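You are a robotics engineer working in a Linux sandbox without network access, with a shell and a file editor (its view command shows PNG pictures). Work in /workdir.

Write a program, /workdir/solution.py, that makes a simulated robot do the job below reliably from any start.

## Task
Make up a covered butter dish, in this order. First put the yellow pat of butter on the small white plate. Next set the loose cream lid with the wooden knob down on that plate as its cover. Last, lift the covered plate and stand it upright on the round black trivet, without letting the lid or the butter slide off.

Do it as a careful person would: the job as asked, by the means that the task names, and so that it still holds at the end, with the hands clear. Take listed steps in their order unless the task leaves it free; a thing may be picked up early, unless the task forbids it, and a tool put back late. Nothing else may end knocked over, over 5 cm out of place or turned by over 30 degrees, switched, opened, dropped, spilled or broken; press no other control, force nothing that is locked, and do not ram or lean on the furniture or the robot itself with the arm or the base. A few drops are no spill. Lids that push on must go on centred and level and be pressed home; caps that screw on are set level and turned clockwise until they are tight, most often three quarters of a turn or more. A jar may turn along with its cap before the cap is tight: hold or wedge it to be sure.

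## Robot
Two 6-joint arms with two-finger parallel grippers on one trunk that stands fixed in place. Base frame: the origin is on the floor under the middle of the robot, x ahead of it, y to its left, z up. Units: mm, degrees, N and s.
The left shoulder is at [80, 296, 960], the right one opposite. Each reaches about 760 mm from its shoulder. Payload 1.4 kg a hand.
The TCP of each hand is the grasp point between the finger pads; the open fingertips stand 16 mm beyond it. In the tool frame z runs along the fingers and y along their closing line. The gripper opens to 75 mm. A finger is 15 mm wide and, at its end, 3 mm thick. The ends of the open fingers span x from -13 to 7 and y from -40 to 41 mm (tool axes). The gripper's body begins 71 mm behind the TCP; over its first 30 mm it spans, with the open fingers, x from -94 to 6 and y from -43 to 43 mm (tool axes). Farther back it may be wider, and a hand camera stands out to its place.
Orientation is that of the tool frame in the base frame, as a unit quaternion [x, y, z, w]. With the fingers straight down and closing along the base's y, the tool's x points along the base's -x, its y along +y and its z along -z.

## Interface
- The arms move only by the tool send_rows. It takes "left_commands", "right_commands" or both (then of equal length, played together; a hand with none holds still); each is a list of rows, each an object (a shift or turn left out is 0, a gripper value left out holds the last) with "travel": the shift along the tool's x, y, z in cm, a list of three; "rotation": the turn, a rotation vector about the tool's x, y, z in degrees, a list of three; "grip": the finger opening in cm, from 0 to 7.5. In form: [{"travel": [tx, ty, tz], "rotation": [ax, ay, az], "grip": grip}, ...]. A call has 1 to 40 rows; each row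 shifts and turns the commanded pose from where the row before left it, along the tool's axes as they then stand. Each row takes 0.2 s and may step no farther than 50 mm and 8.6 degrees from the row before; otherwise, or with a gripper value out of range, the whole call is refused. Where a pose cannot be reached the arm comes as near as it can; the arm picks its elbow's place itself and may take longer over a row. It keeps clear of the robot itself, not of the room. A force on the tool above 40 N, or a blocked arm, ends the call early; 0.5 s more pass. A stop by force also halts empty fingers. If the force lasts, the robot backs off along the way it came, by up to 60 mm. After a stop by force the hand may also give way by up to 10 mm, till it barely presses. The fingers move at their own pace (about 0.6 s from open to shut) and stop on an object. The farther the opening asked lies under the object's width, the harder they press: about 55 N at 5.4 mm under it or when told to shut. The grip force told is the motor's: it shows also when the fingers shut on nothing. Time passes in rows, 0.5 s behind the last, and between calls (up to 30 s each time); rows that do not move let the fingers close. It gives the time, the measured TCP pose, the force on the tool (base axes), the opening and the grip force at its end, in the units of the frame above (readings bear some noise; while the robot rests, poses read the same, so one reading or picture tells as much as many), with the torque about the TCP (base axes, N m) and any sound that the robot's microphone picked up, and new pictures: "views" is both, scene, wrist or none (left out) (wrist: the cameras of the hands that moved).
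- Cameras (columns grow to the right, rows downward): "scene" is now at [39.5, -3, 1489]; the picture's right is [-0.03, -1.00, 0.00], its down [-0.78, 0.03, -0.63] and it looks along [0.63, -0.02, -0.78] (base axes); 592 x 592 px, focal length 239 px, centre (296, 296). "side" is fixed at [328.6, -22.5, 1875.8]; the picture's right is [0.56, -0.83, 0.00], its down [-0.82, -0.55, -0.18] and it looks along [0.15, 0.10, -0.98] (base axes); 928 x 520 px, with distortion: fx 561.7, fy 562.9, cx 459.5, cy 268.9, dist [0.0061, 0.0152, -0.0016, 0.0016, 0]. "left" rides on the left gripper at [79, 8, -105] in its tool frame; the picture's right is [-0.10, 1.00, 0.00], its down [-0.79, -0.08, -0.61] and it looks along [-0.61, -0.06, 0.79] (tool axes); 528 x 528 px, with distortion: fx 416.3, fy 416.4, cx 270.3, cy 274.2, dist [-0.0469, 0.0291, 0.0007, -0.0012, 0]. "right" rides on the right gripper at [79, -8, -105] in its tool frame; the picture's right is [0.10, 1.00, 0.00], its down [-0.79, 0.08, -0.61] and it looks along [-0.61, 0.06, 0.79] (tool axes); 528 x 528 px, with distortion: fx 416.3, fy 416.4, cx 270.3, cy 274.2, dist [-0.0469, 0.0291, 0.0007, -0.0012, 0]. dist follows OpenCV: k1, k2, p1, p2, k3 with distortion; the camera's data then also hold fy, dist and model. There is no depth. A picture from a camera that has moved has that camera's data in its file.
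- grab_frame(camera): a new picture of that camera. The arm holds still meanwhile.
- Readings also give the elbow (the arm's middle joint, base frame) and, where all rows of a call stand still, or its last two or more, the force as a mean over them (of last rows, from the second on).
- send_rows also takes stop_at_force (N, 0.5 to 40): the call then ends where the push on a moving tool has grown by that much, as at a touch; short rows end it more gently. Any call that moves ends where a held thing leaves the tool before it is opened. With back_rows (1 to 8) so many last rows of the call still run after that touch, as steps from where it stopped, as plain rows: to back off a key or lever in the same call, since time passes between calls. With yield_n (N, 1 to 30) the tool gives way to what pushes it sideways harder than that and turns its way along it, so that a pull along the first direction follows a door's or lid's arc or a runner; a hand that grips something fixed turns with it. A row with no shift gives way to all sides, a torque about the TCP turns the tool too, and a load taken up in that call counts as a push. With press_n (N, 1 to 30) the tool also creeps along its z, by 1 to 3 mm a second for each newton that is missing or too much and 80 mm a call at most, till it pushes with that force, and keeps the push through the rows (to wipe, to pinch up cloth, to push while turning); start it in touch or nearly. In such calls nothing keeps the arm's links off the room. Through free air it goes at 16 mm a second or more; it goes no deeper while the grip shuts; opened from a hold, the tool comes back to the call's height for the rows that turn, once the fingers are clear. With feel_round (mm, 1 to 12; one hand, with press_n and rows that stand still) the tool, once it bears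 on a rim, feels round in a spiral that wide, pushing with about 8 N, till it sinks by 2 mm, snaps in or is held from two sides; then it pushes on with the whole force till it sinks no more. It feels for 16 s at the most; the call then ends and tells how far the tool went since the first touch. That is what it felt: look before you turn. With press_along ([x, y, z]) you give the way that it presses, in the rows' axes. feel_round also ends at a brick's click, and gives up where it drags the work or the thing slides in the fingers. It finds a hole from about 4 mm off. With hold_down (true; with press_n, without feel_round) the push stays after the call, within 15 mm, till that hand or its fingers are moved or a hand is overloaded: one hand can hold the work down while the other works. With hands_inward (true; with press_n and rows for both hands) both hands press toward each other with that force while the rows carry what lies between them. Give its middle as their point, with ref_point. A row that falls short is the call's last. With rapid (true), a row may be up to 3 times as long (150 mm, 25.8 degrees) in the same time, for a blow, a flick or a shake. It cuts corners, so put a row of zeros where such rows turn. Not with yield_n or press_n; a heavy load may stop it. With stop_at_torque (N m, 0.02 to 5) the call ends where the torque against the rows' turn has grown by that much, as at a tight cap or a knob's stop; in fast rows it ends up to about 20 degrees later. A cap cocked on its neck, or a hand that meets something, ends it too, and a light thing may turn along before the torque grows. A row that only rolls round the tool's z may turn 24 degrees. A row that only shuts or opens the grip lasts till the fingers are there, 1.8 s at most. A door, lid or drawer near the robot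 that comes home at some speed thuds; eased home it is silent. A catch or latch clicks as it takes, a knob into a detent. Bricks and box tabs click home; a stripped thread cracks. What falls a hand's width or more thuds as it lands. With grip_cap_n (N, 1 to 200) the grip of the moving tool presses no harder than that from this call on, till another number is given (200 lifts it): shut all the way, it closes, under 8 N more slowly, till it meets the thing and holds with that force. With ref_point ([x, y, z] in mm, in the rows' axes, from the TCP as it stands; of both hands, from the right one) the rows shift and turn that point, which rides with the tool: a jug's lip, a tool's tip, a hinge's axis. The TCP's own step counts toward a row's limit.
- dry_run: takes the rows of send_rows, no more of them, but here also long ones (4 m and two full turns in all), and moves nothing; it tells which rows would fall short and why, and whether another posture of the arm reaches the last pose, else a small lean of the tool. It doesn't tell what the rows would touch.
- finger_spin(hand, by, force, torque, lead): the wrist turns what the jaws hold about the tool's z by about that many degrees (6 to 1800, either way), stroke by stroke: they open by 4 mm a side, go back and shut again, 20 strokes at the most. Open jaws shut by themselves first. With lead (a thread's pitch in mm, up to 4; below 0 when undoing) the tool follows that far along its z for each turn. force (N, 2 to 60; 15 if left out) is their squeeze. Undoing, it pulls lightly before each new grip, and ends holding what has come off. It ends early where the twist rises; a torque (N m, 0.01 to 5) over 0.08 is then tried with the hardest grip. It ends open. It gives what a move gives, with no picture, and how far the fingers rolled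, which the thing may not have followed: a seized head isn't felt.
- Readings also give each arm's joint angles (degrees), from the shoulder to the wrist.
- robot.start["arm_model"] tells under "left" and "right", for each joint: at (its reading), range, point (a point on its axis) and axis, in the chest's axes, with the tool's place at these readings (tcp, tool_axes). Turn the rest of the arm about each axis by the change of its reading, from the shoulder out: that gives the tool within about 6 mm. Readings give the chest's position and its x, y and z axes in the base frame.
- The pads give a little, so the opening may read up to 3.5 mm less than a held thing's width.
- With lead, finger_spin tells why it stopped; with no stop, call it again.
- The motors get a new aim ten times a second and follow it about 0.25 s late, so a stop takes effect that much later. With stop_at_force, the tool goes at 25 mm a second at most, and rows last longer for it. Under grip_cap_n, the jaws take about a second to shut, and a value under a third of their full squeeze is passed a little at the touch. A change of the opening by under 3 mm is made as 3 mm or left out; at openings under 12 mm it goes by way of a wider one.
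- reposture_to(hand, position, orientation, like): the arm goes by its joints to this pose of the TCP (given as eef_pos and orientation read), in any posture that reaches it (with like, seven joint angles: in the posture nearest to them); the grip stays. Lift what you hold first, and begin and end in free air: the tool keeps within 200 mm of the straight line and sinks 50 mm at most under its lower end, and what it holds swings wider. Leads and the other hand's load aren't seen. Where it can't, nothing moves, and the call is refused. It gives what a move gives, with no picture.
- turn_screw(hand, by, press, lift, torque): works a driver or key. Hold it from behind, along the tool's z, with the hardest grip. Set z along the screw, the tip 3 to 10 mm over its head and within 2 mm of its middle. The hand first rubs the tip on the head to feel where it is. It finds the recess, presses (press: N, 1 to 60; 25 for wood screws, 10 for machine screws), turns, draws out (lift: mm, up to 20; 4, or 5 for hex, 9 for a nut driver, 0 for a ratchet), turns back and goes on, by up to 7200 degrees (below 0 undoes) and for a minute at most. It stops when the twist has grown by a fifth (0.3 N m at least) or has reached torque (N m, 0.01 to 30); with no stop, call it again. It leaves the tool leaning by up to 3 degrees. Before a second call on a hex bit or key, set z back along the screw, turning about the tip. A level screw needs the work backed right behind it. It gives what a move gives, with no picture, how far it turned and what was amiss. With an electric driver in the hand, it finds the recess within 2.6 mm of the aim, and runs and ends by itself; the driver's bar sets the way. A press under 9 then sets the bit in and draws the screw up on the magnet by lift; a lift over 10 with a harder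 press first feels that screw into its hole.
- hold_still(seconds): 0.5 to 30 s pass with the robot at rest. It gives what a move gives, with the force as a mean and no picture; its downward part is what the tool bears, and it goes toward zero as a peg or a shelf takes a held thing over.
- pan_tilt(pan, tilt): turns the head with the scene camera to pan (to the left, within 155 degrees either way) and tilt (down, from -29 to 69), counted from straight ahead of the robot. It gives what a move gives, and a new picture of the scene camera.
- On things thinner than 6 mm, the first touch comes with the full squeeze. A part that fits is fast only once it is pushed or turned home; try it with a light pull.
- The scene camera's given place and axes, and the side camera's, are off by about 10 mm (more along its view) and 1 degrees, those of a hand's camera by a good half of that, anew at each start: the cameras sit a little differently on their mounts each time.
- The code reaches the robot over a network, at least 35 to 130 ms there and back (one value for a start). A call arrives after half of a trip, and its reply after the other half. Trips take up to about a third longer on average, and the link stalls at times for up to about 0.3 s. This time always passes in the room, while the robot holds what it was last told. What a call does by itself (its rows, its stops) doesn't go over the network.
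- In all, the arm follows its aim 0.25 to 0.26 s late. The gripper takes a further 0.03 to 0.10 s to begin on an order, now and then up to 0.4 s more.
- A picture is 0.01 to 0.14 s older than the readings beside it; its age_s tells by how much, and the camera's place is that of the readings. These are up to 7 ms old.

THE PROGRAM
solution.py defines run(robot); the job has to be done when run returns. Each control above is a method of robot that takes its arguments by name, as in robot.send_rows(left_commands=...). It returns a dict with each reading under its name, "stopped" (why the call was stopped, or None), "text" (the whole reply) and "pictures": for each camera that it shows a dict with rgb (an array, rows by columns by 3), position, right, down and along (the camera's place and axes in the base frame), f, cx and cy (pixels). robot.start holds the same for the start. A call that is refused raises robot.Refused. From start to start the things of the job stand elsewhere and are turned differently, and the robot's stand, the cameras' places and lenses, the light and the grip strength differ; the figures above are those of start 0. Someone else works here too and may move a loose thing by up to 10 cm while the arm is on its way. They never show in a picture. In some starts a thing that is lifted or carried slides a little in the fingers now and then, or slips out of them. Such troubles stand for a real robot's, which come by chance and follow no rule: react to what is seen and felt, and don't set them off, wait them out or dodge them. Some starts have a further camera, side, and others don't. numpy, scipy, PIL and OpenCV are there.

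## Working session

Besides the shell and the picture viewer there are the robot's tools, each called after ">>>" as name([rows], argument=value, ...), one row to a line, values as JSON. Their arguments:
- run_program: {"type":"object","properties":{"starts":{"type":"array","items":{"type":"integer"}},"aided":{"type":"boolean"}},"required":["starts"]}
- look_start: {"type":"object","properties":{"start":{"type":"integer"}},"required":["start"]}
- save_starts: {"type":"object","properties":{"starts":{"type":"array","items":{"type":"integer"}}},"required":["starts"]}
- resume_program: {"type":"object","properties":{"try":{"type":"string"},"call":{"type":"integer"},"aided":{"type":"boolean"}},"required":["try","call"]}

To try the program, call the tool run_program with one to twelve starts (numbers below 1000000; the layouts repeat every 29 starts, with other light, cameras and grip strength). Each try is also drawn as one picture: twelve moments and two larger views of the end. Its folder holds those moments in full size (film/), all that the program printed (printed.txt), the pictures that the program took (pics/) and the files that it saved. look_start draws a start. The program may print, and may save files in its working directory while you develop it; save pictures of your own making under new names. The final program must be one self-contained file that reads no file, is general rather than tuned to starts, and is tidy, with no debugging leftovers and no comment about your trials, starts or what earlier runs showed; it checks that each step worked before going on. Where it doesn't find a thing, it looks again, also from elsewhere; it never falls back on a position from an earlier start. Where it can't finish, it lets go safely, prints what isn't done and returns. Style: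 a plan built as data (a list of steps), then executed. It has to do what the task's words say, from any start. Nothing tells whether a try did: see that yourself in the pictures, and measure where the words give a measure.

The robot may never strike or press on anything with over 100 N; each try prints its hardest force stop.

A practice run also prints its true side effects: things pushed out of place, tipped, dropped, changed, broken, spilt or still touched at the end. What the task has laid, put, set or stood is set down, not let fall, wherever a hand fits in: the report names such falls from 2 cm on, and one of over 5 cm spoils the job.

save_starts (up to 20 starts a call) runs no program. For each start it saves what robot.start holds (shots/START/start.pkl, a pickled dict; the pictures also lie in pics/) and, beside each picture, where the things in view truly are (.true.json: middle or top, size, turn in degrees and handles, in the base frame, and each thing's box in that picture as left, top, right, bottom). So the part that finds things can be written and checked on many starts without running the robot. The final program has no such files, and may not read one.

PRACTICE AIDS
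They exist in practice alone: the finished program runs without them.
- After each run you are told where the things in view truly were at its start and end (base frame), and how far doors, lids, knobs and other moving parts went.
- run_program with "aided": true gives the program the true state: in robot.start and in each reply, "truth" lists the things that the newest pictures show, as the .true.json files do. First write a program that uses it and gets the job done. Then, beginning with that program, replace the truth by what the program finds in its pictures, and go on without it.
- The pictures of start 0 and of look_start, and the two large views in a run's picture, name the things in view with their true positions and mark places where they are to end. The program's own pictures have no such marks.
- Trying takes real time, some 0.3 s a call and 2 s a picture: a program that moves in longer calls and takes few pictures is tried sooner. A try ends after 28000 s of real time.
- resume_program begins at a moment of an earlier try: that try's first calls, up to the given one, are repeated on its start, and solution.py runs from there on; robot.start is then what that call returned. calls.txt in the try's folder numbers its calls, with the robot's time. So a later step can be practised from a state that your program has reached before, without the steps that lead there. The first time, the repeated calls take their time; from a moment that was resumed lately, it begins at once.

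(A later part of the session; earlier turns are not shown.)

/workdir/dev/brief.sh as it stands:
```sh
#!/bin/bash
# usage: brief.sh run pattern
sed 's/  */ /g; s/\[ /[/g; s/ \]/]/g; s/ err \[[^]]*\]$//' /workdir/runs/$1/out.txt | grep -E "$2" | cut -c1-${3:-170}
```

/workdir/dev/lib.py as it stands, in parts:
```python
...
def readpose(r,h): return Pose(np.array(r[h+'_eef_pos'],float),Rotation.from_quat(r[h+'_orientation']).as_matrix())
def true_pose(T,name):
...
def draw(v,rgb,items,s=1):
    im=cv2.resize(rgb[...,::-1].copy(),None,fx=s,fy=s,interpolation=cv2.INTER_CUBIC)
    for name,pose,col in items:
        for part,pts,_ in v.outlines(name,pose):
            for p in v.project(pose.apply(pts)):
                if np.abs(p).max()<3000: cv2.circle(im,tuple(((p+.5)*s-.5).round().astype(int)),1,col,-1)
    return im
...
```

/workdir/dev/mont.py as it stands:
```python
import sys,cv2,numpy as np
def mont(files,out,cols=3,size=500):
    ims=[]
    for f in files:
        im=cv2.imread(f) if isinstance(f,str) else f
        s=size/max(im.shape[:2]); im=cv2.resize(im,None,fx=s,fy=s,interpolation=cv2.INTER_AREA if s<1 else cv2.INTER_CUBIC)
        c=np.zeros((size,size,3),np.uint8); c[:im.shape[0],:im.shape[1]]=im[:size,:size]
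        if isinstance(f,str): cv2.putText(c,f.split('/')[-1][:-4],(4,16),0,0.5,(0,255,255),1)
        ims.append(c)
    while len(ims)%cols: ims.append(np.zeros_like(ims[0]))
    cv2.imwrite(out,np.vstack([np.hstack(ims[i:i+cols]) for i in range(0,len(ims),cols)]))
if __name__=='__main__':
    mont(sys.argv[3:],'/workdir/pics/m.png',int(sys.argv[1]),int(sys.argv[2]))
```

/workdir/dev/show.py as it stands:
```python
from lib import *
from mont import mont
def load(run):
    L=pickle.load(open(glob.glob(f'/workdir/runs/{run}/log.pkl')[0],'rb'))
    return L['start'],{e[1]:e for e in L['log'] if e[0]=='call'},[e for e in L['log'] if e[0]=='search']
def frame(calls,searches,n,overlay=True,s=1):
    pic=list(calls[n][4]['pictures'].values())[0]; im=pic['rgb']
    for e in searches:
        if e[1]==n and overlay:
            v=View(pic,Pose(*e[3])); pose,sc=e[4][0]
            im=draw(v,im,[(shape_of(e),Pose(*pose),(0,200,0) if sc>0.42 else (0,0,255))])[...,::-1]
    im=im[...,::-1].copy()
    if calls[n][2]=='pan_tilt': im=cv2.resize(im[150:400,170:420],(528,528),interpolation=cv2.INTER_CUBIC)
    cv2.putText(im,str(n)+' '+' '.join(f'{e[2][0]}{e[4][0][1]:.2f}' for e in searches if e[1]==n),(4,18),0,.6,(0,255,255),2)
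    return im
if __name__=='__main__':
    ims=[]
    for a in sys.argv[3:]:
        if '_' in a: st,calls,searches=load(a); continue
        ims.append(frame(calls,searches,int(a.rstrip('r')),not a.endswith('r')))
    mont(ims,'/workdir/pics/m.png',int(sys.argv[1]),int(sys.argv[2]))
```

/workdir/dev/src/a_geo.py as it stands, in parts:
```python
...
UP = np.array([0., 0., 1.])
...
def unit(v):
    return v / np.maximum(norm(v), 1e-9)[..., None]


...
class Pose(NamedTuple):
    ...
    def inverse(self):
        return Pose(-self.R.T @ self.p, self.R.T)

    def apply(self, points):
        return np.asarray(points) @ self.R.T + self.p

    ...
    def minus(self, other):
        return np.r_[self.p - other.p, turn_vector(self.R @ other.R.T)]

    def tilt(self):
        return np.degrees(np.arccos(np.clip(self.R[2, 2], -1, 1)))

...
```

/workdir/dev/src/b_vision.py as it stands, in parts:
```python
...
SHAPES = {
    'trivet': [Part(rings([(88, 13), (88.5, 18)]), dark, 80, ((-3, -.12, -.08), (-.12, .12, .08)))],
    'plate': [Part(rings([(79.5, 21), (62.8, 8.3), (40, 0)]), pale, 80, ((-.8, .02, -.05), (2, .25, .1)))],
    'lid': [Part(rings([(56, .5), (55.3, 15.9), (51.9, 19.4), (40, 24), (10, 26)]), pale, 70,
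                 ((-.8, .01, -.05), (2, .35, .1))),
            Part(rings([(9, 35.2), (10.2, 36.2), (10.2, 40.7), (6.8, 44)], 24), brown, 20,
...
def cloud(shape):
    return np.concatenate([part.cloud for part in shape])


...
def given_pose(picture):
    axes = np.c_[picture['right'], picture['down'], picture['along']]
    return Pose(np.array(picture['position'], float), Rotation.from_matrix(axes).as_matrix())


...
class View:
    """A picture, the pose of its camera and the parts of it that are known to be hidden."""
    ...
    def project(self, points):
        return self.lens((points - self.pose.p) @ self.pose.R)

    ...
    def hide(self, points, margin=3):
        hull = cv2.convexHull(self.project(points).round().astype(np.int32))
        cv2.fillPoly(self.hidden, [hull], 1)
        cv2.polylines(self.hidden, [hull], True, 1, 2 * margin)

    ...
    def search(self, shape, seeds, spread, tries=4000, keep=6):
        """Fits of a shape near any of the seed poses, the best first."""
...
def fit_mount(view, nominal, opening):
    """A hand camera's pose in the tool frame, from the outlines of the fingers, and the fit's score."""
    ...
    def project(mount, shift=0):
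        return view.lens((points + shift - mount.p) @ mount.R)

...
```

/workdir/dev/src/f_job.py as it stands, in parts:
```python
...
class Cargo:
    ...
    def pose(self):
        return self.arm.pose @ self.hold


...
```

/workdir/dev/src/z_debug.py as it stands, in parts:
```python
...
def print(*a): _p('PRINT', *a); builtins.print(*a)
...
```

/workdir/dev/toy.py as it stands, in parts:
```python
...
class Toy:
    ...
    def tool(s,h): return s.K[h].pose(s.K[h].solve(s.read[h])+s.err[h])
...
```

>>> run_program(starts=[2,5,8,10,14,17], aided=true)

```text
start 2: the program ran to its end; ended at 207 s after 140 calls; force stops 0; side effects: none; picture: runs/011_start2/film.png
truly, at the start (base frame, mm): butter pat middle [524.0, -120.0, 921.0]; butter plate top [470.0, 142.0, 916.0], turned -8.0 degrees; lid middle [539.0, 320.0, 932.0], turned -90.0 degrees; side plate middle [470.0, 142.0, 920.0], turned -8.0 degrees; trivet top [800.0, 57.0, 928.0], turned 120.0 degrees; oven mode dial middle [324.0, -362.0, 817.0], turned to 0.0 degrees (shut 0.0, open 270.0); front left hob knob middle [488.0, -428.0, 924.0], turned to 0.0 degrees (shut 0.0, open 180.0); baking unit top drawer middle [581.0, 240.0, 744.0], slid to 0.0 (shut 0.0, open 420.0); back left hob knob middle [488.0, -518.0, 924.0], turned to 0.0 degrees (shut 0.0, open 180.0); back right hob knob middle [488.0, -608.0, 924.0], turned to 0.0 degrees (shut 0.0, open 180.0); white pie dish middle [584.0, 570.0, 932.0], turned -90.0 degrees; cherry pie middle [584.0, 570.0, 939.0], turned -90.0 degrees; hob grate middle [724.0, -384.0, 931.0], turned -90.0 degrees
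truly, at the end (base frame, mm): butter pat middle [796.0, 58.0, 945.0]; butter plate top [800.0, 59.0, 934.0], turned -5.0 degrees; lid middle [796.0, 60.0, 963.0], turned -105.0 degrees; side plate middle [800.0, 59.0, 938.0], turned -5.0 degrees; trivet top [800.0, 57.0, 928.0], turned 120.0 degrees; oven mode dial middle [324.0, -362.0, 817.0], turned to 0.0 degrees (shut 0.0, open 270.0); front left hob knob middle [488.0, -428.0, 924.0], turned to 0.0 degrees (shut 0.0, open 180.0); back left hob knob middle [488.0, -518.0, 924.0], turned to 0.0 degrees (shut 0.0, open 180.0); back right hob knob middle [488.0, -608.0, 924.0], turned to 0.0 degrees (shut 0.0, open 180.0); oven temperature dial middle [324.0, -702.0, 817.0], turned to 0.0 degrees (shut 0.0, open 260.0); front right hob knob middle [488.0, -698.0, 924.0], turned to 0.0 degrees (shut 0.0, open 180.0); cherry pie middle [584.0, 570.0, 939.0], turned -90.0 degrees; white pie dish middle [584.0, 570.0, 932.0], turned -90.0 degrees
truly, parts that move: oven mode dial turns from 0 (shut) to 270 (open) degrees: 0 at the start, 0 to 0 on the way, 0 at the end; front left hob knob turns from 0 (shut) to 180 (open) degrees: 0 at the start, 0 to 0 on the way, 0 at the end; baking unit top drawer slides from 0 (shut) to 420 (open) mm: 0 at the start, 0 to 0 on the way, 0 at the end; back left hob knob turns from 0 (shut) to 180 (open) degrees: 0 at the start, 0 to 0 on the way, 0 at the end; back right hob knob turns from 0 (shut) to 180 (open) degrees: 0 at the start, 0 to 0 on the way, 0 at the end; oven temperature dial turns from 0 (shut) to 260 (open) degrees: 0 at the start, 0 to 0 on the way, 0 at the end; front right hob knob turns from 0 (shut) to 180 (open) degrees: 0 at the start, 0 to 0 on the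 way, 0 at the end
The covered dish is on the trivet.

start 5: the program ran to its end; ended at 210 s after 140 calls; force stops 0; side effects: none; picture: runs/011_start5/film.png
truly, at the start (base frame, mm): butter pat middle [617.0, 20.0, 921.0]; butter plate top [432.0, 186.0, 916.0], turned 163.0 degrees; lid middle [523.0, 370.0, 932.0], turned -90.0 degrees; side plate middle [432.0, 186.0, 920.0], turned 163.0 degrees; trivet top [794.0, 168.0, 928.0], turned -163.0 degrees; back left hob knob middle [438.0, -468.0, 924.0], turned to 0.0 degrees (shut 0.0, open 180.0); front left hob knob middle [438.0, -378.0, 924.0], turned to 0.0 degrees (shut 0.0, open 180.0); back right hob knob middle [438.0, -558.0, 924.0], turned to 0.0 degrees (shut 0.0, open 180.0); oven mode dial middle [274.0, -312.0, 817.0], turned to 0.0 degrees (shut 0.0, open 270.0); oven temperature dial middle [274.0, -652.0, 817.0], turned to 0.0 degrees (shut 0.0, open 260.0); baking unit top drawer middle [531.0, 290.0, 744.0], slid to 0.0 (shut 0.0, open 420.0); cherry pie middle [568.0, 620.0, 939.0], turned -90.0 degrees; white pie dish middle [568.0, 620.0, 932.0], turned -90.0 degrees
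truly, at the end (base frame, mm): butter pat middle [789.0, 168.0, 945.0]; butter plate top [787.0, 169.0, 934.0], turned 169.0 degrees; lid middle [786.0, 167.0, 964.0], turned -107.0 degrees; side plate middle [787.0, 169.0, 938.0], turned 169.0 degrees; trivet top [794.0, 168.0, 928.0], turned -163.0 degrees; back left hob knob middle [438.0, -468.0, 924.0], turned to 0.0 degrees (shut 0.0, open 180.0); front left hob knob middle [438.0, -378.0, 924.0], turned to 0.0 degrees (shut 0.0, open 180.0); back right hob knob middle [438.0, -558.0, 924.0], turned to 0.0 degrees (shut 0.0, open 180.0); oven mode dial middle [274.0, -312.0, 817.0], turned to 0.0 degrees (shut 0.0, open 270.0); oven temperature dial middle [274.0, -652.0, 817.0], turned to 0.0 degrees (shut 0.0, open 260.0); front right hob knob middle [438.0, -648.0, 924.0], turned to 0.0 degrees (shut 0.0, open 180.0); cherry pie middle [568.0, 620.0, 939.0], turned -90.0 degrees; white pie dish middle [568.0, 620.0, 932.0], turned -90.0 degrees; baking unit top drawer middle [531.0, 290.0, 744.0], slid to 0.0 (shut 0.0, open 420.0)
truly, parts that move: back left hob knob turns from 0 (shut) to 180 (open) degrees: 0 at the start, 0 to 0 on the way, 0 at the end; front left hob knob turns from 0 (shut) to 180 (open) degrees: 0 at the start, 0 to 0 on the way, 0 at the end; back right hob knob turns from 0 (shut) to 180 (open) degrees: 0 at the start, 0 to 0 on the way, 0 at the end; oven mode dial turns from 0 (shut) to 270 (open) degrees: 0 at the start, 0 to 0 on the way, 0 at the end; oven temperature dial turns from 0 (shut) to 260 (open) degrees: 0 at the start, 0 to 0 on the way, 0 at the end; baking unit top drawer slides from 0 (shut) to 420 (open) mm: 0 at the start, 0 to 0 on the way, 0 at the end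; front right hob knob turns from 0 (shut) to 180 (open) degrees: 0 at the start, 0 to 0 on the way, 0 at the end
The covered dish is on the trivet.

start 8: the program ran to its end; ended at 197 s after 135 calls; force stops 0; side effects: none; picture: runs/011_start8/film.png
truly, at the start (base frame, mm): butter pat middle [537.0, -361.0, 921.0]; butter plate top [499.0, -183.0, 916.0], turned -62.0 degrees; lid middle [568.0, 20.0, 932.0], turned -90.0 degrees; side plate middle [499.0, -183.0, 920.0], turned -62.0 degrees; trivet top [770.0, -135.0, 928.0], turned -172.0 degrees; oven mode dial middle [324.0, -662.0, 817.0], turned to 0.0 degrees (shut 0.0, open 270.0); front left hob knob middle [488.0, -728.0, 924.0], turned to 0.0 degrees (shut 0.0, open 180.0); white pie dish middle [613.0, 270.0, 932.0], turned -90.0 degrees; cherry pie middle [613.0, 270.0, 939.0], turned -90.0 degrees; back left hob knob middle [488.0, -818.0, 924.0], turned to 0.0 degrees (shut 0.0, open 180.0); back right hob knob middle [488.0, -908.0, 924.0], turned to 0.0 degrees (shut 0.0, open 180.0); pastry strip middle [514.0, 597.0, 916.0]; pastry strip middle [561.0, 596.0, 916.0]; oven door middle [353.0, -832.0, 530.0], turned to -0.0 degrees (shut 0.0, open 88.0); baking unit top drawer middle [581.0, -60.0, 744.0], slid to 0.0 (shut 0.0, open 420.0)
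truly, at the end (base frame, mm): butter pat middle [755.0, -132.0, 945.0]; butter plate top [757.0, -132.0, 934.0], turned -63.0 degrees; lid middle [758.0, -135.0, 963.0], turned -105.0 degrees; side plate middle [757.0, -132.0, 938.0], turned -63.0 degrees; trivet top [770.0, -135.0, 928.0], turned -172.0 degrees; oven mode dial middle [324.0, -662.0, 817.0], turned to 0.0 degrees (shut 0.0, open 270.0); pastry strip middle [514.0, 597.0, 916.0]; pastry strip middle [561.0, 596.0, 916.0]; front left hob knob middle [488.0, -728.0, 924.0], turned to 0.0 degrees (shut 0.0, open 180.0); pastry strip middle [605.0, 600.0, 916.0]; cherry pie middle [613.0, 270.0, 939.0], turned -90.0 degrees; white pie dish middle [613.0, 270.0, 932.0], turned -90.0 degrees; pastry strip middle [654.0, 597.0, 916.0]
truly, parts that move: oven mode dial turns from 0 (shut) to 270 (open) degrees: 0 at the start, 0 to 0 on the way, 0 at the end; front left hob knob turns from 0 (shut) to 180 (open) degrees: 0 at the start, 0 to 0 on the way, 0 at the end; back left hob knob turns from 0 (shut) to 180 (open) degrees: 0 at the start, 0 to 0 on the way, 0 at the end; back right hob knob turns from 0 (shut) to 180 (open) degrees: 0 at the start, 0 to 0 on the way, 0 at the end; oven door turns from 0 (shut) to 88 (open) degrees: -0 at the start, -0 to -0 on the way, -0 at the end; baking unit top drawer slides from 0 (shut) to 420 (open) mm: 0 at the start, 0 to 0 on the way, 0 at the end
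The covered dish is on the trivet.

start 10: the program ran to its end; ended at 211 s after 143 calls; force stops 0; side effects: none; picture: runs/011_start10/film.png
truly, at the start (base frame, mm): butter pat middle [644.0, -353.0, 921.0]; butter plate top [448.0, -149.0, 916.0], turned -108.0 degrees; lid middle [541.0, 20.0, 932.0], turned -90.0 degrees; side plate middle [448.0, -149.0, 920.0], turned -108.0 degrees; trivet top [835.0, -220.0, 928.0], turned -109.0 degrees; white pie dish middle [586.0, 270.0, 932.0], turned -90.0 degrees; cherry pie middle [586.0, 270.0, 939.0], turned -90.0 degrees; oven mode dial middle [324.0, -662.0, 817.0], turned to 0.0 degrees (shut 0.0, open 270.0); front left hob knob middle [488.0, -728.0, 924.0], turned to 0.0 degrees (shut 0.0, open 180.0); pastry strip middle [578.0, 600.0, 916.0]; pastry strip middle [627.0, 597.0, 916.0]
truly, at the end (base frame, mm): butter pat middle [826.0, -220.0, 945.0]; butter plate top [826.0, -222.0, 934.0], turned -122.0 degrees; lid middle [822.0, -226.0, 964.0], turned -118.0 degrees; side plate middle [826.0, -222.0, 938.0], turned -122.0 degrees; trivet top [835.0, -220.0, 928.0], turned -109.0 degrees; oven mode dial middle [324.0, -662.0, 817.0], turned to 0.0 degrees (shut 0.0, open 270.0); pastry strip middle [487.0, 597.0, 916.0]; pastry strip middle [534.0, 596.0, 916.0]; front left hob knob middle [488.0, -728.0, 924.0], turned to 0.0 degrees (shut 0.0, open 180.0); pastry strip middle [578.0, 600.0, 916.0]; cherry pie middle [586.0, 270.0, 939.0], turned -90.0 degrees; white pie dish middle [586.0, 270.0, 932.0], turned -90.0 degrees; pastry strip middle [627.0, 597.0, 916.0]
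truly, parts that move: oven mode dial turns from 0 (shut) to 270 (open) degrees: 0 at the start, 0 to 0 on the way, 0 at the end; front left hob knob turns from 0 (shut) to 180 (open) degrees: 0 at the start, 0 to 0 on the way, 0 at the end; back left hob knob turns from 0 (shut) to 180 (open) degrees: 0 at the start, 0 to 0 on the way, 0 at the end; baking unit top drawer slides from 0 (shut) to 420 (open) mm: 0 at the start, 0 to 0 on the way, 0 at the end
The covered dish is on the trivet.

start 14: the program ran to its end; ended at 675 s after 468 calls; force stops 0; side effects: trivet was pushed out of place; picture: runs/011_start14/film.png
truly, at the start (base frame, mm): butter pat middle [552.0, -94.0, 921.0]; butter plate top [566.0, 205.0, 916.0], turned -174.0 degrees; lid middle [576.0, 370.0, 932.0], turned -90.0 degrees; side plate middle [566.0, 205.0, 920.0], turned -174.0 degrees; trivet top [788.0, 185.0, 928.0], turned 66.0 degrees; oven mode dial middle [474.0, -312.0, 817.0], turned to 0.0 degrees (shut 0.0, open 270.0); front left hob knob middle [638.0, -378.0, 924.0], turned to 0.0 degrees (shut 0.0, open 180.0); back left hob knob middle [638.0, -468.0, 924.0], turned to 0.0 degrees (shut 0.0, open 180.0); baking unit top drawer middle [731.0, 290.0, 744.0], slid to 0.0 (shut 0.0, open 420.0); cherry pie middle [621.0, 620.0, 939.0], turned -90.0 degrees; trivet middle [788.0, 185.0, 919.0], turned 66.0 degrees; oven door middle [503.0, -482.0, 530.0], turned to -0.0 degrees (shut 0.0, open 88.0)
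truly, at the end (base frame, mm): butter pat middle [663.0, 52.0, 927.0]; butter plate top [657.0, 57.0, 916.0], turned 177.0 degrees; lid middle [653.0, 59.0, 946.0], turned -116.0 degrees; side plate middle [657.0, 57.0, 920.0], turned 177.0 degrees; trivet top [935.0, 166.0, 928.0], turned 94.0 degrees; oven mode dial middle [474.0, -312.0, 817.0], turned to 0.0 degrees (shut 0.0, open 270.0); oven temperature dial middle [474.0, -652.0, 817.0], turned to 0.0 degrees (shut 0.0, open 260.0); back left hob knob middle [638.0, -468.0, 924.0], turned to 0.0 degrees (shut 0.0, open 180.0); front left hob knob middle [638.0, -378.0, 924.0], turned to 0.0 degrees (shut 0.0, open 180.0); cherry pie middle [621.0, 620.0, 939.0], turned -90.0 degrees; back right hob knob middle [638.0, -558.0, 924.0], turned to 0.0 degrees (shut 0.0, open 180.0); white pie dish middle [621.0, 620.0, 932.0], turned -90.0 degrees
truly, parts that move: oven mode dial turns from 0 (shut) to 270 (open) degrees: 0 at the start, 0 to 0 on the way, 0 at the end; front left hob knob turns from 0 (shut) to 180 (open) degrees: 0 at the start, 0 to 0 on the way, 0 at the end; back left hob knob turns from 0 (shut) to 180 (open) degrees: 0 at the start, 0 to 0 on the way, 0 at the end; baking unit top drawer slides from 0 (shut) to 420 (open) mm: 0 at the start, 0 to 0 on the way, 0 at the end; oven door turns from 0 (shut) to 88 (open) degrees: -0 at the start, -0 to -0 on the way, -0 at the end; oven temperature dial turns from 0 (shut) to 260 (open) degrees: 0 at the start, 0 to 0 on the way, 0 at the end; back right hob knob turns from 0 (shut) to 180 (open) degrees: 0 at the start, 0 to 0 on the way, 0 at the end
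Setback: the place for the plate is out of reach
Not done: stand the covered plate on the trivet

start 17: the program ran to its end; ended at 435 s after 296 calls; force stops 0; side effects: none; picture: runs/011_start17/film.png
truly, at the start (base frame, mm): butter pat middle [614.0, -262.0, 921.0]; butter plate top [540.0, -73.0, 916.0], turned 99.0 degrees; lid middle [568.0, 120.0, 932.0], turned -90.0 degrees; side plate middle [540.0, -73.0, 920.0], turned 99.0 degrees; trivet top [823.0, -170.0, 928.0], turned 0.0 degrees; oven mode dial middle [324.0, -562.0, 817.0], turned to 0.0 degrees (shut 0.0, open 270.0); cherry pie middle [613.0, 370.0, 939.0], turned -90.0 degrees; baking unit top drawer middle [581.0, 40.0, 744.0], slid to 0.0 (shut 0.0, open 420.0); front left hob knob middle [488.0, -628.0, 924.0], turned to 0.0 degrees (shut 0.0, open 180.0)
truly, at the end (base frame, mm): butter pat middle [823.0, -174.0, 945.0]; butter plate top [819.0, -171.0, 934.0], turned 82.0 degrees; lid middle [815.0, -167.0, 964.0], turned -112.0 degrees; side plate middle [819.0, -171.0, 938.0], turned 82.0 degrees; trivet top [823.0, -170.0, 928.0], turned 0.0 degrees; oven mode dial middle [324.0, -562.0, 817.0], turned to 0.0 degrees (shut 0.0, open 270.0); front left hob knob middle [488.0, -628.0, 924.0], turned to 0.0 degrees (shut 0.0, open 180.0); back left hob knob middle [488.0, -718.0, 924.0], turned to 0.0 degrees (shut 0.0, open 180.0); pastry strip middle [514.0, 697.0, 916.0]; cherry pie middle [613.0, 370.0, 939.0], turned -90.0 degrees; white pie dish middle [613.0, 370.0, 932.0], turned -90.0 degrees; pastry strip middle [561.0, 696.0, 916.0]; back right hob knob middle [488.0, -808.0, 924.0], turned to 0.0 degrees (shut 0.0, open 180.0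); pastry strip middle [605.0, 700.0, 916.0]
truly, parts that move: oven mode dial turns from 0 (shut) to 270 (open) degrees: 0 at the start, 0 to 0 on the way, 0 at the end; baking unit top drawer slides from 0 (shut) to 420 (open) mm: 0 at the start, 0 to 0 on the way, 0 at the end; front left hob knob turns from 0 (shut) to 180 (open) degrees: 0 at the start, 0 to 0 on the way, 0 at the end; back left hob knob turns from 0 (shut) to 180 (open) degrees: 0 at the start, 0 to 0 on the way, 0 at the end; back right hob knob turns from 0 (shut) to 180 (open) degrees: 0 at the start, 0 to 0 on the way, 0 at the end; baking unit middle drawer slides from 0 (shut) to 420 (open) mm: 0 at the start, 0 to 0 on the way, 0 at the end
Setback: the plate is not where it was
Setback: the plate is not where it was
The covered dish is on the trivet.
```

```bash
cd /workdir/dev; ./brief.sh 011_start14 '==|PRINT|!!|ASKEW' 120 | head -24; ./brief.sh 011_start14 '.' 150 | awk '/carry .*stand/{c++} c==1' | head -52
```

```text
0 == survey []
5 == take ['put the butter on the plate']
31 == carry ['put the butter on the plate']
52 == release []
56 == survey []
59 == take ['put the butter on the plate']
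81 == carry ['put the butter on the plate']
94 == release []
98 == survey []
101 == take ['cover the plate with the lid']
121 == carry ['cover the plate with the lid']
135 == release []
139 == survey []
142 == take ['stand the covered plate on the trivet']
165 == carry ['stand the covered plate on the trivet']
175 note trivet 0.60 [908.8 155.9 909.5] ASKEW inn [120. -21.8 1.8] 3.5 -true [-23.2 -11.1 -0.5]
PRINT Setback: the place for the plate is out of reach
176 == carry ['set the plate aside']
190 == release []
194 == survey []
198 == take ['set the plate aside']
217 == carry ['set the plate aside']
229 == release []
233 == survey []
165 == carry ['stand the covered plate on the trivet']
166 move l [497 218 961] by [0 0 33] err [0.2 0.8 -5.5] 0.7 F [-0.1 0.3 -5.9] w 1.9 m97
167 move l [497 218 961] by [0 -1 5] err [0.7 0.4 1.1] 0.3 F [1. 0.7 -5.7] w 1.9 m97
168 fit plate 1 0.34 [573. 205.6 938.5] tilt 13.7 -true [-1. 3.6 18.5]
169 fit trivet 1 0.85 [789.6 175.8 906.8] tilt 0.0 -true [1.6 -9.2 -3.2]
169 note trivet 0.85 [788.2 177.2 907.8] inn [2.2 -2.5 -1.] 0.0 -true [0.2 -7.8 -2.2]
169 fit trivet 1 0.04 [786.4 177.1 902.5] tilt 0.5 -true [-1.6 -7.9 -7.5]
169 hold [-1.9 -26.7 79.4] up [-0.1 -48.6 -30.4] at [577.8 205.2 942.7] tilt 0.3 (16) -true [3.8 3.2 22.7] True
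170 move l [602 203 962] by [106 3 -1] err [-1.5 -4.8 4.4] 1.4 F [-5.8 0.6 -2.2] w 2.2 m81
171 fit plate 1 0.31 [676.9 184.4 938.1] tilt 11.6 -true [1.9 4.4 15.1]
172 fit plate 1 0.36 COLOUR [18 6 2 2] [17 7 2 3] [-6 1 1 10] [686.4 174.7 927.6] tilt 1.7 -true [11.4 -5.3 4.6]
172 fit trivet 1 0.40 [790. 178.3 916.1] tilt 0.4 -true [-51. -1.7 6.1]
172 note trivet 0.40 [788.8 177.8 907.8] inn [1.8 1.1 8.3] 0.4 -true [-52.2 -2.2 -2.2]
172 fit trivet 1 0.18 [791.6 180.3 914.4] tilt 0.4 -true [-49.4 0.3 4.4]
172 hold [-1.9 -26.7 79.4] up [-0.1 -48.6 -30.4] at [680.3 184. 946.9] tilt 0.1 (19) -true [5.3 4. 23.9] True
173 move l [708 189 961] by [108 10 -5] err [0.2 0.8 7.3] 1.1 F [-5.2 -0.3 0.] w 2.2 m45
174 fit plate 1 0.29 [782.7 180.9 933.9] tilt 6.9 -true [-1.3 13.9 8.9]
175 fit plate 1 0.28 COLOUR [-19 5 2 2] [-26 6 2 2] [0 0 0 2] [789.4 167.2 927.9] tilt 1.1 -true [5.4 0.2 2.9]
175 fit trivet 1 0.31 [788. 175.5 901.8] tilt 0.8 -true [-144. 8.5 -8.2]
175 fit trivet 9 0.60 [908.8 155.9 909.5] tilt 3.5 -true [-23.2 -11.1 -0.5]
175 note trivet 0.60 [908.8 155.9 909.5] ASKEW inn [120. -21.8 1.8] 3.5 -true [-23.2 -11.1 -0.5]
175 fit trivet 1 0.74 COLOUR [-19 31 17 5] [1051.1 109.6 936.] tilt 2.3 -true [119.1 -57.4 26.]
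175 hold [-1.9 -26.7 79.4] up [-0.1 -48.6 -30.4] at [789.3 177.9 950.3] tilt 1.1 (21) -true [5.3 10.9 25.3] True
PRINT Setback: the place for the plate is out of reach
176 == carry ['set the plate aside']
177 move l [708 189 960] by [0 0 -8] err [1.1 2.1 4.2] 0.7 F [1.1 0.4 0.3] w 2.2 m46
178 move l [708 189 960] by [-1 -2 -4] err [0.6 -0.6 1.4] 0.5 F [-2. 0.2 -0.1] w 1.9 m46
179 fit plate 1 0.28 [784.9 181.4 930.9] tilt 4.3 -true [-1.1 14.4 8.9]
179 hold [-1.9 -26.7 79.4] up [-0.1 -48.6 -30.4] at [789.6 175.6 943.9] tilt 1.5 (18) -true [3.6 8.6 21.9] True
180 move l [602 202 961] by [-108 -5 0] err [5.4 0.7 -8.4] 1.7 F [6.1 -0.3 -2.5] w 1.5 m82
181 fit plate 1 0.32 [686.3 195.9 926.7] tilt 8.9 -true [-0.7 14.9 8.7]
181 hold [-1.9 -26.7 79.4] up [-0.1 -48.6 -30.4] at [688. 191.1 933.4] tilt 0.1 (12) -true [1. 10.1 15.4] True
182 move l [495 217 961] by [-113 -5 8] err [-1.1 1.1 5.9] 0.7 F [5.5 -0.3 -2.7] w 1.9 m97
183 fit plate 1 0.30 COLOUR [3 4 1 2] [21 5 1 2] [-8 8 5 1] [571.5 208.3 941.7] tilt 15.7 -true [2.5 11.3 19.7]
183 hold [-1.9 -26.7 79.4] up [-0.1 -48.6 -30.4] at [574.6 206.2 947.3] tilt 0.7 (18) -true [5.6 9.2 25.3] True
184 move l [495 217 938] by [1 -1 -29] err [-0.8 0.4 10.6] 1.5 F [2.5 1.4 -0.2] w 1.5 m97
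185 move l [495 217 938] by [1 0 -11] err [0.4 0.1 3.] 0.8 F [-2.5 0.1 0.9] w 1.5 m97
186 move l [495 217 938] by [0 0 -3] err [0.2 -0.4 0.1] 0.4 F [-4.4 0.1 -1.] w 1.5 m97
187 fit plate 1 0.37 COLOUR [-19 12 2 2] [50 12 2 4] [-40 6 3 24] [570.1 196.8 908.9] tilt 7.4 -true [-5.9 0.8 -4.1]
187 hold [-1.9 -26.7 79.4] up [-0.1 -48.6 -30.4] at [575.7 203.6 919.4] tilt 0.4 (4) -true [-0.3 7.6 6.4] True
188 move l [495 217 933] by [0 0 -5] err [1. -0.7 2.6] 0.7 F [-0.1 0.9 1.5] w 1.5 m97
189 move l [495 217 933] by [-1 1 -3] err [0.4 1.2 0.5] 0.3 F [-3. 0.8 -0.2] w 1.5 m97
190 move l [495 217 926] by [-3 -1 -11] err [0.5 -0.7 4.8] 1.2 F [-2. -0.2 5.7] w 1.1 m97
190 == release []
191 grip (16,) 16.6 1.4 t 274.3
192 move l [465 222 944] by [-30 0 18] err [-9.7 -2.1 -17.1] 4.2 F [2.5 -0.8 -0.5] w 16.3 m91
193 move l [402 233 999] by [-54 1 72] err [-4.6 -0.6 -6.9] 1.7 F [3.8 0.8 -0.3] w 16.3 m83
194 fit plate 1 0.56 [563.4 205. 909.4] tilt 1.2 -true [13.4 0. -0.6]
194 note plate 0.56 [565. 205.3 907.4] inn [-12.8 1.2 1.6] 1.2 -true [15. 0.3 -2.6]
194 == survey []
195 move l [400 234 1002] by [0 0 11] err [-2.1 0.7 -0.7] 0.4 F [1.2 -0.8 -2.5] w 16.3 m88
196 move l [238 460 1030] by [32 274 28] err [0.7 -0.8 0.3] 0.3 F [-1.5 -1.5 -2.3] w 16.3 m43
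```

```bash
cd /workdir/dev; ./brief.sh 011_start14 '^(14[2-9]|15[0-9]|16[0-5]) +(move|grip|note|grasp)' 150; python show.py 3 480 011_start14 160r 164r 168r 169r 172r 175r
```

```text
142 note trivet 0.93 [786.2 182.6 908.4] inn [-8.1 -2.3 6.3] 0.9 -true [-1.8 -2.4 -1.6]
142 note plate 0.77 [567.4 204.6 908.5] inn [1.5 1.8 -2.6] 0.2 -true [1.4 -0.4 -1.5]
142 note lid 0.82 [570.8 204.4 921.3] inn [4.4 3.6 -0.9] 1.3 -true [4.8 -0.6 -2.7]
142 grasp left [488. 217.5 928.3] lean 58 skew 0 m97 clear 26 cpu 0.0
142 grasp left [488. 217.5 928.3] lean 58 skew 0 m97 clear 26 cpu 0.0
143 grip (75,) 75.1 0.1 t 208.9
144 move r [298 -196 1110] by [156 218 83] err [1.7 -3. -0.5] 0.8 F [2.4 -0.1 5.4] w 75.1 m87
145 note plate 0.64 [567.8 203.5 908.3] inn [3.5 -2.9 -1.9] 1.2 -true [1.8 -1.5 -1.7]
145 note lid 0.75 [571. 203.5 921.3] inn [1.4 -0. -0.3] 1.1 -true [5. -2.5 -2.7]
145 note trivet 0.84 [786.4 178.9 908.5] inn [2.8 -3.1 -0.2] 0.3 -true [-1.6 -6.1 -1.5]
146 grip (40,) 40.3 0.1 t 215.9
147 move l [396 235 1002] by [201 -192 -31] err [-3.3 -1.2 1.] 0.2 F [0.5 2. 1.5] w 40.3 m85
148 note plate 0.64 [567.2 204.5 908.1] inn [1.4 2.4 0.5] 1.4 -true [1.2 -0.5 -1.9]
148 grasp left [487.8 217.4 928.1] lean 58 skew 0 m97 clear 26 cpu 0.0
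149 grip (16,) 15.5 0.1 t 221.9
150 move l [444 226 956] by [50 2 -47] err [-2.9 -3.9 0.6] 0.5 F [-5.5 0.1 -0.6] w 15.5 m84
151 move l [450 224 952] by [9 4 -4] err [0.2 0.3 0.4] 0.5 F [-3.3 -1.8 -0.1] w 15.5 m86
152 note plate 0.54 [567.5 206.1 907.7] inn [1. 3.3 -2.4] 0.4 -true [1.5 1.1 -2.3]
153 move l [464 223 943] by [14 2 -10] err [1.3 0.3 2.1] 0.6 F [-6. -1.4 1.] w 15.5 m91
154 move l [470 222 939] by [5 0 -6] err [2.7 0.1 4.2] 0.7 F [-2.3 1.3 -0.2] w 15.5 m94
155 move l [470 222 939] by [-3 0 -4] err [2.1 0.4 2.4] 0.3 F [-0.5 0.7 1.7] w 15.5 m94
156 move l [470 222 939] by [-2 0 -2] err [1.5 1. 1.9] 0.3 F [0. 0.4 1.2] w 15.5 m94
157 move l [470 222 939] by [-1 -1 -2] err [0.9 -0.1 0.2] 0.3 F [0.3 1. 2.4] w 15.5 m94
158 note plate 0.48 [567.1 205.5 907.3] inn [-0.5 -0.9 -0.7] 0.8 -true [1.1 0.5 -2.7]
159 move l [482 219 931] by [11 -1 -9] err [-1.9 -0. -2.1] 0.6 F [-1.1 0.4 1.5] w 15.5 m97
160 move l [488 218 927] by [8 0 -2] err [2.6 -1.2 1.3] 0.7 F [-3. -1.1 2.6] w 15.5 m97
161 move l [488 218 927] by [-3 1 -1] err [1.8 -0.2 1.2] 0.5 F [2.1 1.1 -1.3] w 15.5 m97
162 move l [488 218 927] by [-2 0 -1] err [1.1 0.4 1.3] 0.4 F [3.4 -0.2 -0.8] w 15.5 m97
163 note plate 0.41 [575.5 204.4 907.8] inn [7. -1.3 0.4] 1.1 -true [-3.5 2.4 -2.2]
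164 move l [496 217 928] by [7 0 -1] err [-1.1 -0.1 -0.5] 0.1 F [-4.5 -0.6 0.3] w 15.5 m97
165 grip (0, 200) 1.5 51.1 t 235.9Traceback (most recent call last):
  File "/workdir/dev/show.py", line 20, in <module>
    ims.append(frame(calls,searches,int(a.rstrip('r')),not a.endswith('r')))
               ~~~~~^^^^^^^^^^^^^^^^^^^^^^^^^^^^^^^^^^^^^^^^^^^^^^^^^^^^^^^
  File "/workdir/dev/show.py", line 7, in frame
    pic=list(calls[n][4]['pictures'].values())[0]; im=pic['rgb']
        ~~~~~~~~~~~~~~~~~~~~~~~~~~~~~~~~~~~~~~^^^
IndexError: list index out of range
```

View /workdir/pics/m.png

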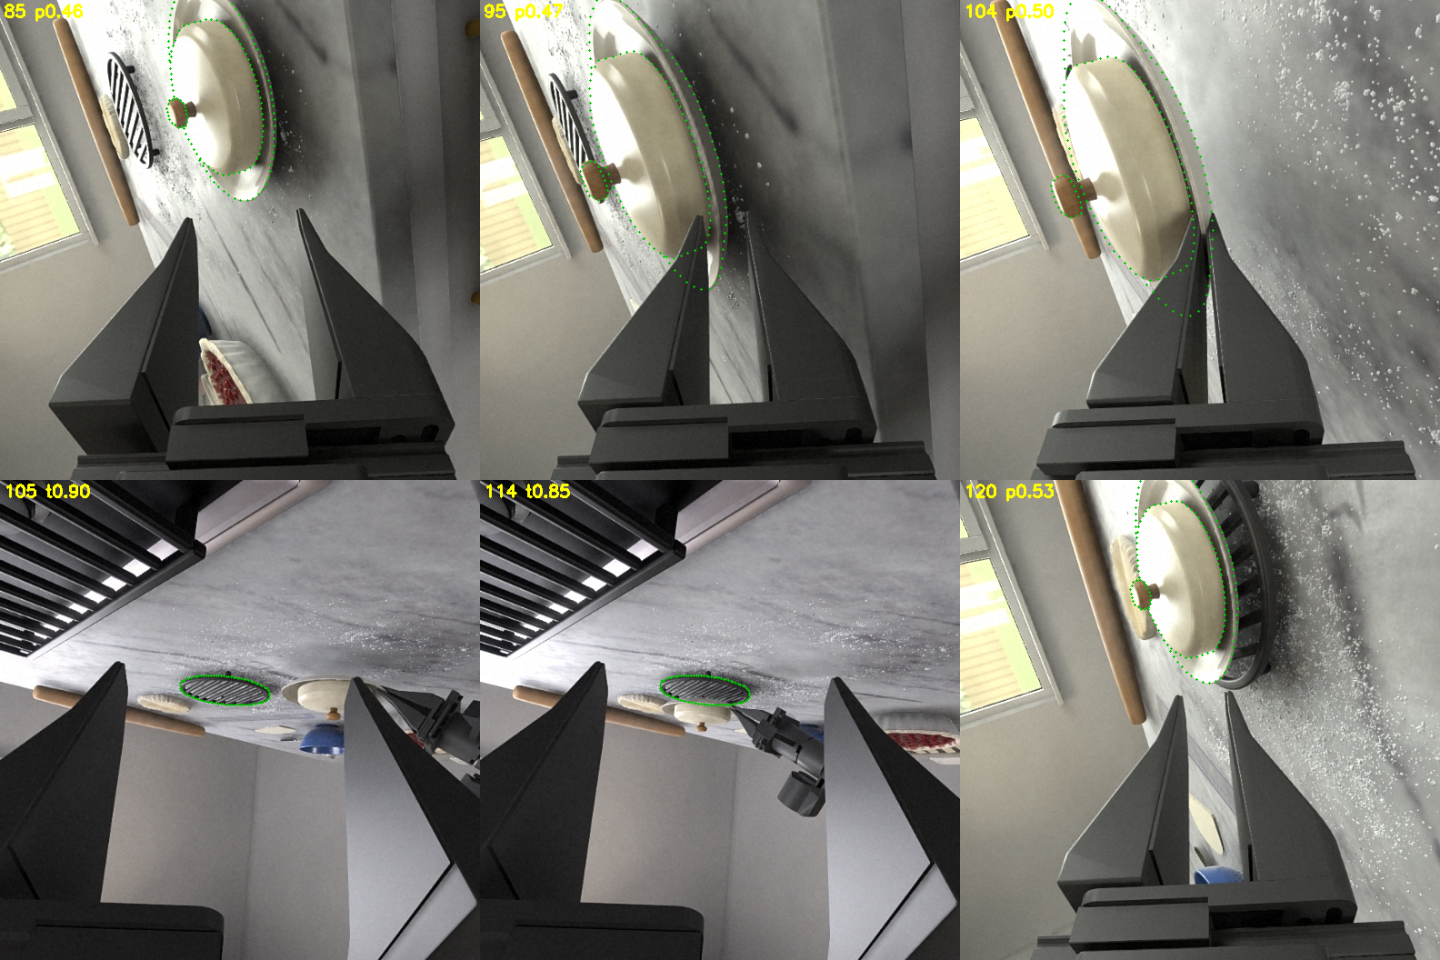

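```bash
cd /workdir/dev; python show.py 3 480 011_start14 158 163 168 163r 169r 172r
```

```text
(no output)
```

View /workdir/pics/m.png

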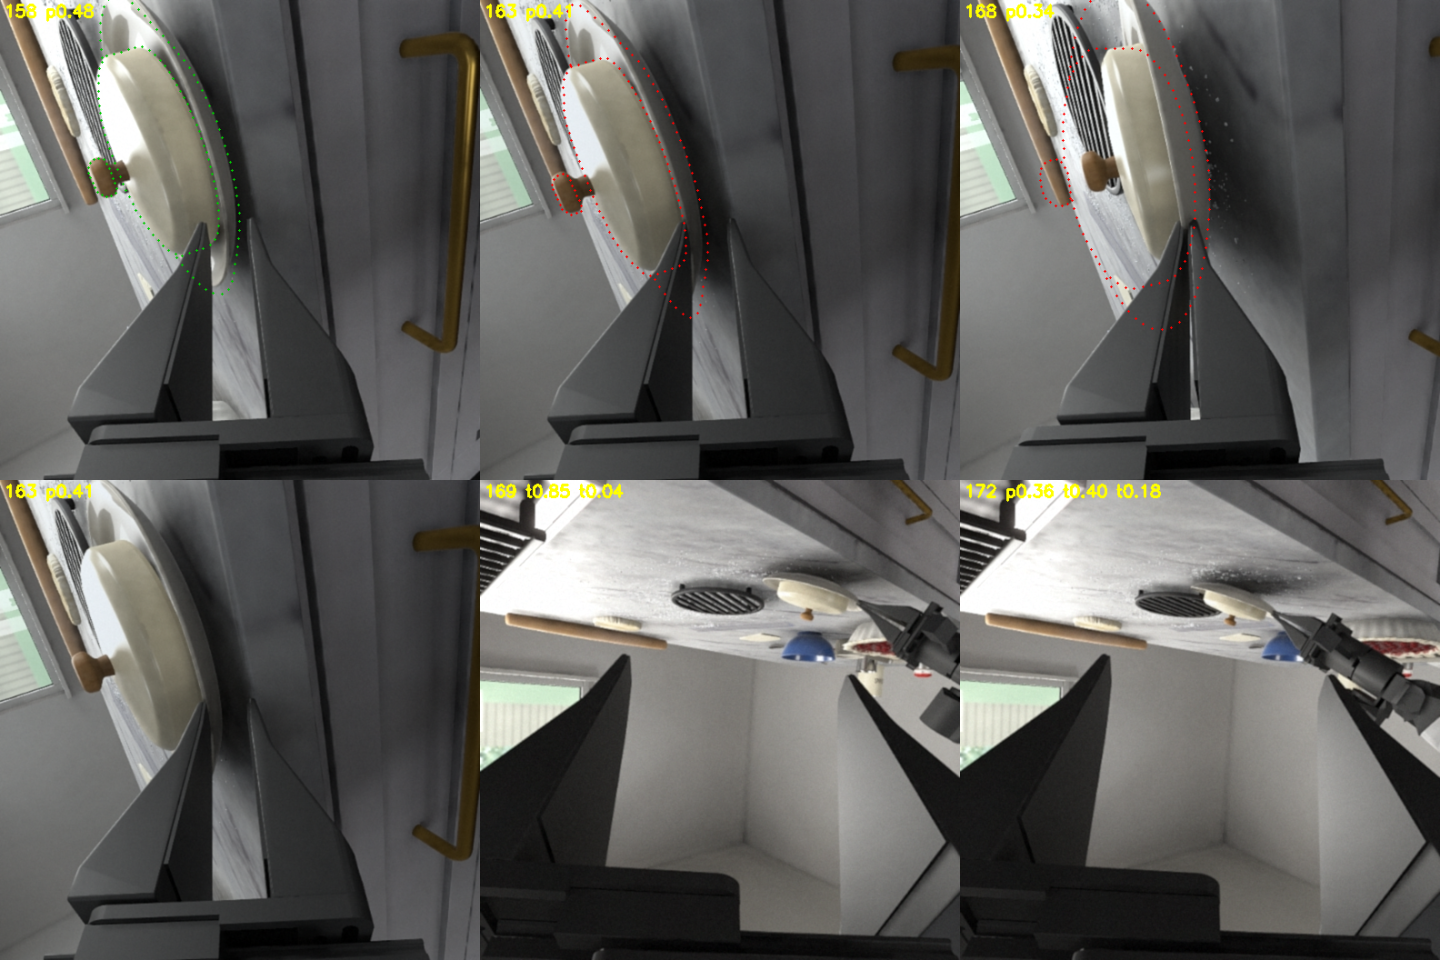

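```bash
cd /workdir/dev; cat > w1.py <<'EOF'
from lib import *
from show import load
from mont import mont
import sys
run=sys.argv[1]; st,calls,se=load(run); ims=[]
mounts={}
for n,c in calls.items():
    if c[2]=='grab_frame':
        h=c[3]['camera']; pic=c[4]['pictures'][h]
        op=[calls[m][4][h+'_opening'] for m in range(1,n) if h+'_opening' in calls[m][4]][-1]
        nominal=readpose(st,h).inverse()@given_pose(st['pictures'][h])
        if n<170 and (op>44 or 14<op<17) and len(mounts.setdefault(h,[]))<14:
            m,sc=fit_mount(View(pic,None),nominal,op); mounts[h].append(m)
            print(n,h[0],op,f'{sc:.2f}',m.minus(nominal),'tip px',View(pic,m).project(np.array([5,0,16.])))
EOF
python w1.py 011_start14
```

```text
8 r 75.1 0.67 [-11.6   -6.31   2.55  -0.13  -0.19  -0.09] tip px [284.89 204.53]
11 l 69.9 0.60 [ 3.43  8.31  0.27 -0.07  0.58 -0.13] tip px [249.08 243.9 ]
15 l 69.9 0.58 [ 4.24  8.47 -0.62  0.01  0.31 -0.13] tip px [249.32 242.45]
22 l 69.9 0.64 [ 4.17  8.46 -0.74  0.02  0.36 -0.15] tip px [249.41 242.44]
30 l 69.9 0.67 [ 3.61  9.76 -0.4   0.26  0.49  0.36] tip px [248.98 242.81]
35 r 75.1 0.56 [-11.41  -4.65   2.28   0.26  -0.17   0.51] tip px [284.26 204.54]
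38 r 75.1 0.59 [-11.62  -4.99   2.8    0.16  -0.14   0.37] tip px [284.27 204.98]
41 r 75.1 0.68 [-11.87  -6.85   3.13  -0.17  -0.15  -0.36] tip px [285.51 205.13]
44 r 75.1 0.68 [-11.88  -6.84   3.12  -0.17  -0.14  -0.35] tip px [285.5  205.14]
48 r 75.1 0.67 [-11.91  -6.81   3.15  -0.17  -0.13  -0.34] tip px [285.5  205.18]
56 l 54.0 0.45 [ 7.14  7.77 -5.86 -0.65 -0.01 -0.33] tip px [247.78 239.26]
62 r 75.1 0.69 [-11.96  -7.13   3.09  -0.26  -0.11  -0.43] tip px [285.6  205.06]
65 l 70.3 0.71 [ 4.07  8.07 -0.4  -0.07  0.47 -0.27] tip px [249.43 243.48]
69 l 70.3 0.76 [ 4.13  8.37 -0.37  0.    0.39 -0.18] tip px [249.36 243.13]
76 l 70.3 0.74 [ 4.23  8.58 -0.44  0.02  0.33 -0.1 ] tip px [249.21 242.84]
80 l 70.3 0.78 [ 4.35  8.14 -0.63 -0.05  0.33 -0.27] tip px [249.39 242.77]
85 r 75.1 0.70 [-11.8   -6.92   3.2   -0.18  -0.2   -0.4 ] tip px [285.59 205.05]
88 r 75.1 0.69 [-11.91  -7.11   3.17  -0.24  -0.15  -0.45] tip px [285.63 205.1 ]
91 r 75.1 0.68 [-11.91  -7.03   3.17  -0.21  -0.15  -0.42] tip px [285.61 205.12]
98 l 52.9 0.63 [ 3.6   7.74  0.12 -0.1   0.55 -0.36] tip px [249.63 243.65]
104 r 75.1 0.71 [-11.85  -7.03   3.11  -0.21  -0.16  -0.43] tip px [285.6  205.06]
107 l 47.0 0.79 [ 3.54  6.98 -0.29 -0.27  0.68 -0.66] tip px [249.71 243.71]
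111 l 47.0 0.80 [ 3.57  6.84 -0.2  -0.31  0.65 -0.69] tip px [249.69 243.7 ]
114 l 47.0 0.80 [ 3.67  6.82 -0.18 -0.31  0.6  -0.71] tip px [249.69 243.59]
120 l 47.0 0.78 [ 3.65  6.78 -0.11 -0.31  0.59 -0.72] tip px [249.73 243.61]
124 r 75.1 0.69 [-11.87  -7.06   3.11  -0.23  -0.15  -0.43] tip px [285.56 205.07]
127 r 75.1 0.71 [-11.87  -7.08   3.15  -0.23  -0.16  -0.44] tip px [285.59 205.09]
130 r 75.1 0.70 [-11.86  -7.04   3.13  -0.22  -0.16  -0.43] tip px [285.59 205.07]
```

```bash
cd /workdir/dev; cat > w2.py <<'EOF'
from lib import *
from show import load
from mont import mont
st,calls,se=load('011_start14'); h='left'
nominal=readpose(st,h).inverse()@given_pose(st['pictures'][h])
mount=fit_mount(View(calls[30][4]['pictures'][h],None),nominal,69.9)[0]
ims=[]
for n in (148,152,158,163):
    e=[e for e in se if e[1]==n][0]; pic=calls[n][4]['pictures'][h]; cam=Pose(*e[3]); tool=cam@mount.inverse()
    v=View(pic,cam); v.hidden=np.unpackbits(e[5])[:v.hidden.size].reshape(v.hidden.shape)
    T={x['name']:x for x in calls[n][4]['truth']}; off=true_pose(T,'lid').p-true_pose(T,'plate').p
    def rim(p):
        u=unit(tool.R[:,2]*[1,1,0]); return tool.inverse().apply(p.apply(p.R.T@(19.5*UP-79.5*u)))
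    p0=Pose(*e[4][0][0]); sp=np.diag([4,4,4,1.5,1.5,.1])**2
    shape=SHAPES['plate']+[q._replace(cloud=q.cloud+off) for q in SHAPES['lid']]
    f1=v.search(shape,[p0],sp)[0]
    fl=v.search(SHAPES['lid'],[Pose(p0.p+off,p0.R)],sp)[0]; v.hide(fl.pose.apply(cloud(SHAPES['lid'])),2)
    f2=v.search(SHAPES['plate'],[p0],sp)[0]
    print(n,off,'used',f'{e[4][0][1]:.2f}',rim(p0),'| trueoff',f'{f1.score:.2f}',rim(f1.pose),'| alone',f'{f2.score:.2f}',rim(f2.pose),f'tilt {f2.pose.tilt():.1f}','sd',np.sqrt(np.diag(f2.covariance))[:3],'| lid',f'{fl.score:.2f}',fl.pose.p-f2.pose.p)
    if n>150:
        rgb=(255*(pic['rgb']/255.)**.6).astype(np.uint8)
        ims.append(draw(v,rgb,[(SHAPES['plate'],p0,(0,0,255)),(SHAPES['plate'],f2.pose,(0,200,0))],2)[:720,150:650])
cv2.imwrite('/workdir/pics/m.png',np.hstack(ims))
EOF
python w2.py
```

```text
148 [-1.  1. 14.] used 0.64 [ -5.53  10.81 122.03] | trueoff 0.57 [ -5.16   9.38 124.65] | alone 0.71 [ -5.24  11.69 123.63] tilt 0.6 sd [1.86 0.49 0.66] | lid 0.77 [ 1.49  0.57 15.09]
152 [-1.  1. 14.] used 0.54 [-4.75  2.7  47.54] | trueoff 0.50 [-2.83  1.86 49.87] | alone 0.51 [-0.45  0.93 47.17] tilt 1.2 sd [1.52 0.57 0.49] | lid 0.61 [ 4.05  3.02 12.  ]
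158 [-1.  2. 14.] used 0.48 [-0.77  1.4  22.43] | trueoff 0.55 [ 3.18 -0.63 27.01] | alone 0.59 [ 7.1  -0.08 21.75] tilt 0.9 sd [1.44 0.87 0.66] | lid 0.60 [ 4.7   5.14 11.57]
163 [-1.  2. 13.] used 0.41 [-1.7  -2.32  6.65] | trueoff 0.43 [ 0.91 -5.03 12.57] | alone 0.71 [ 2.08 -3.53  7.74] tilt 1.2 sd [2.34 1.04 1.14] | lid 0.53 [ 5.43  2.23 12.12]
```

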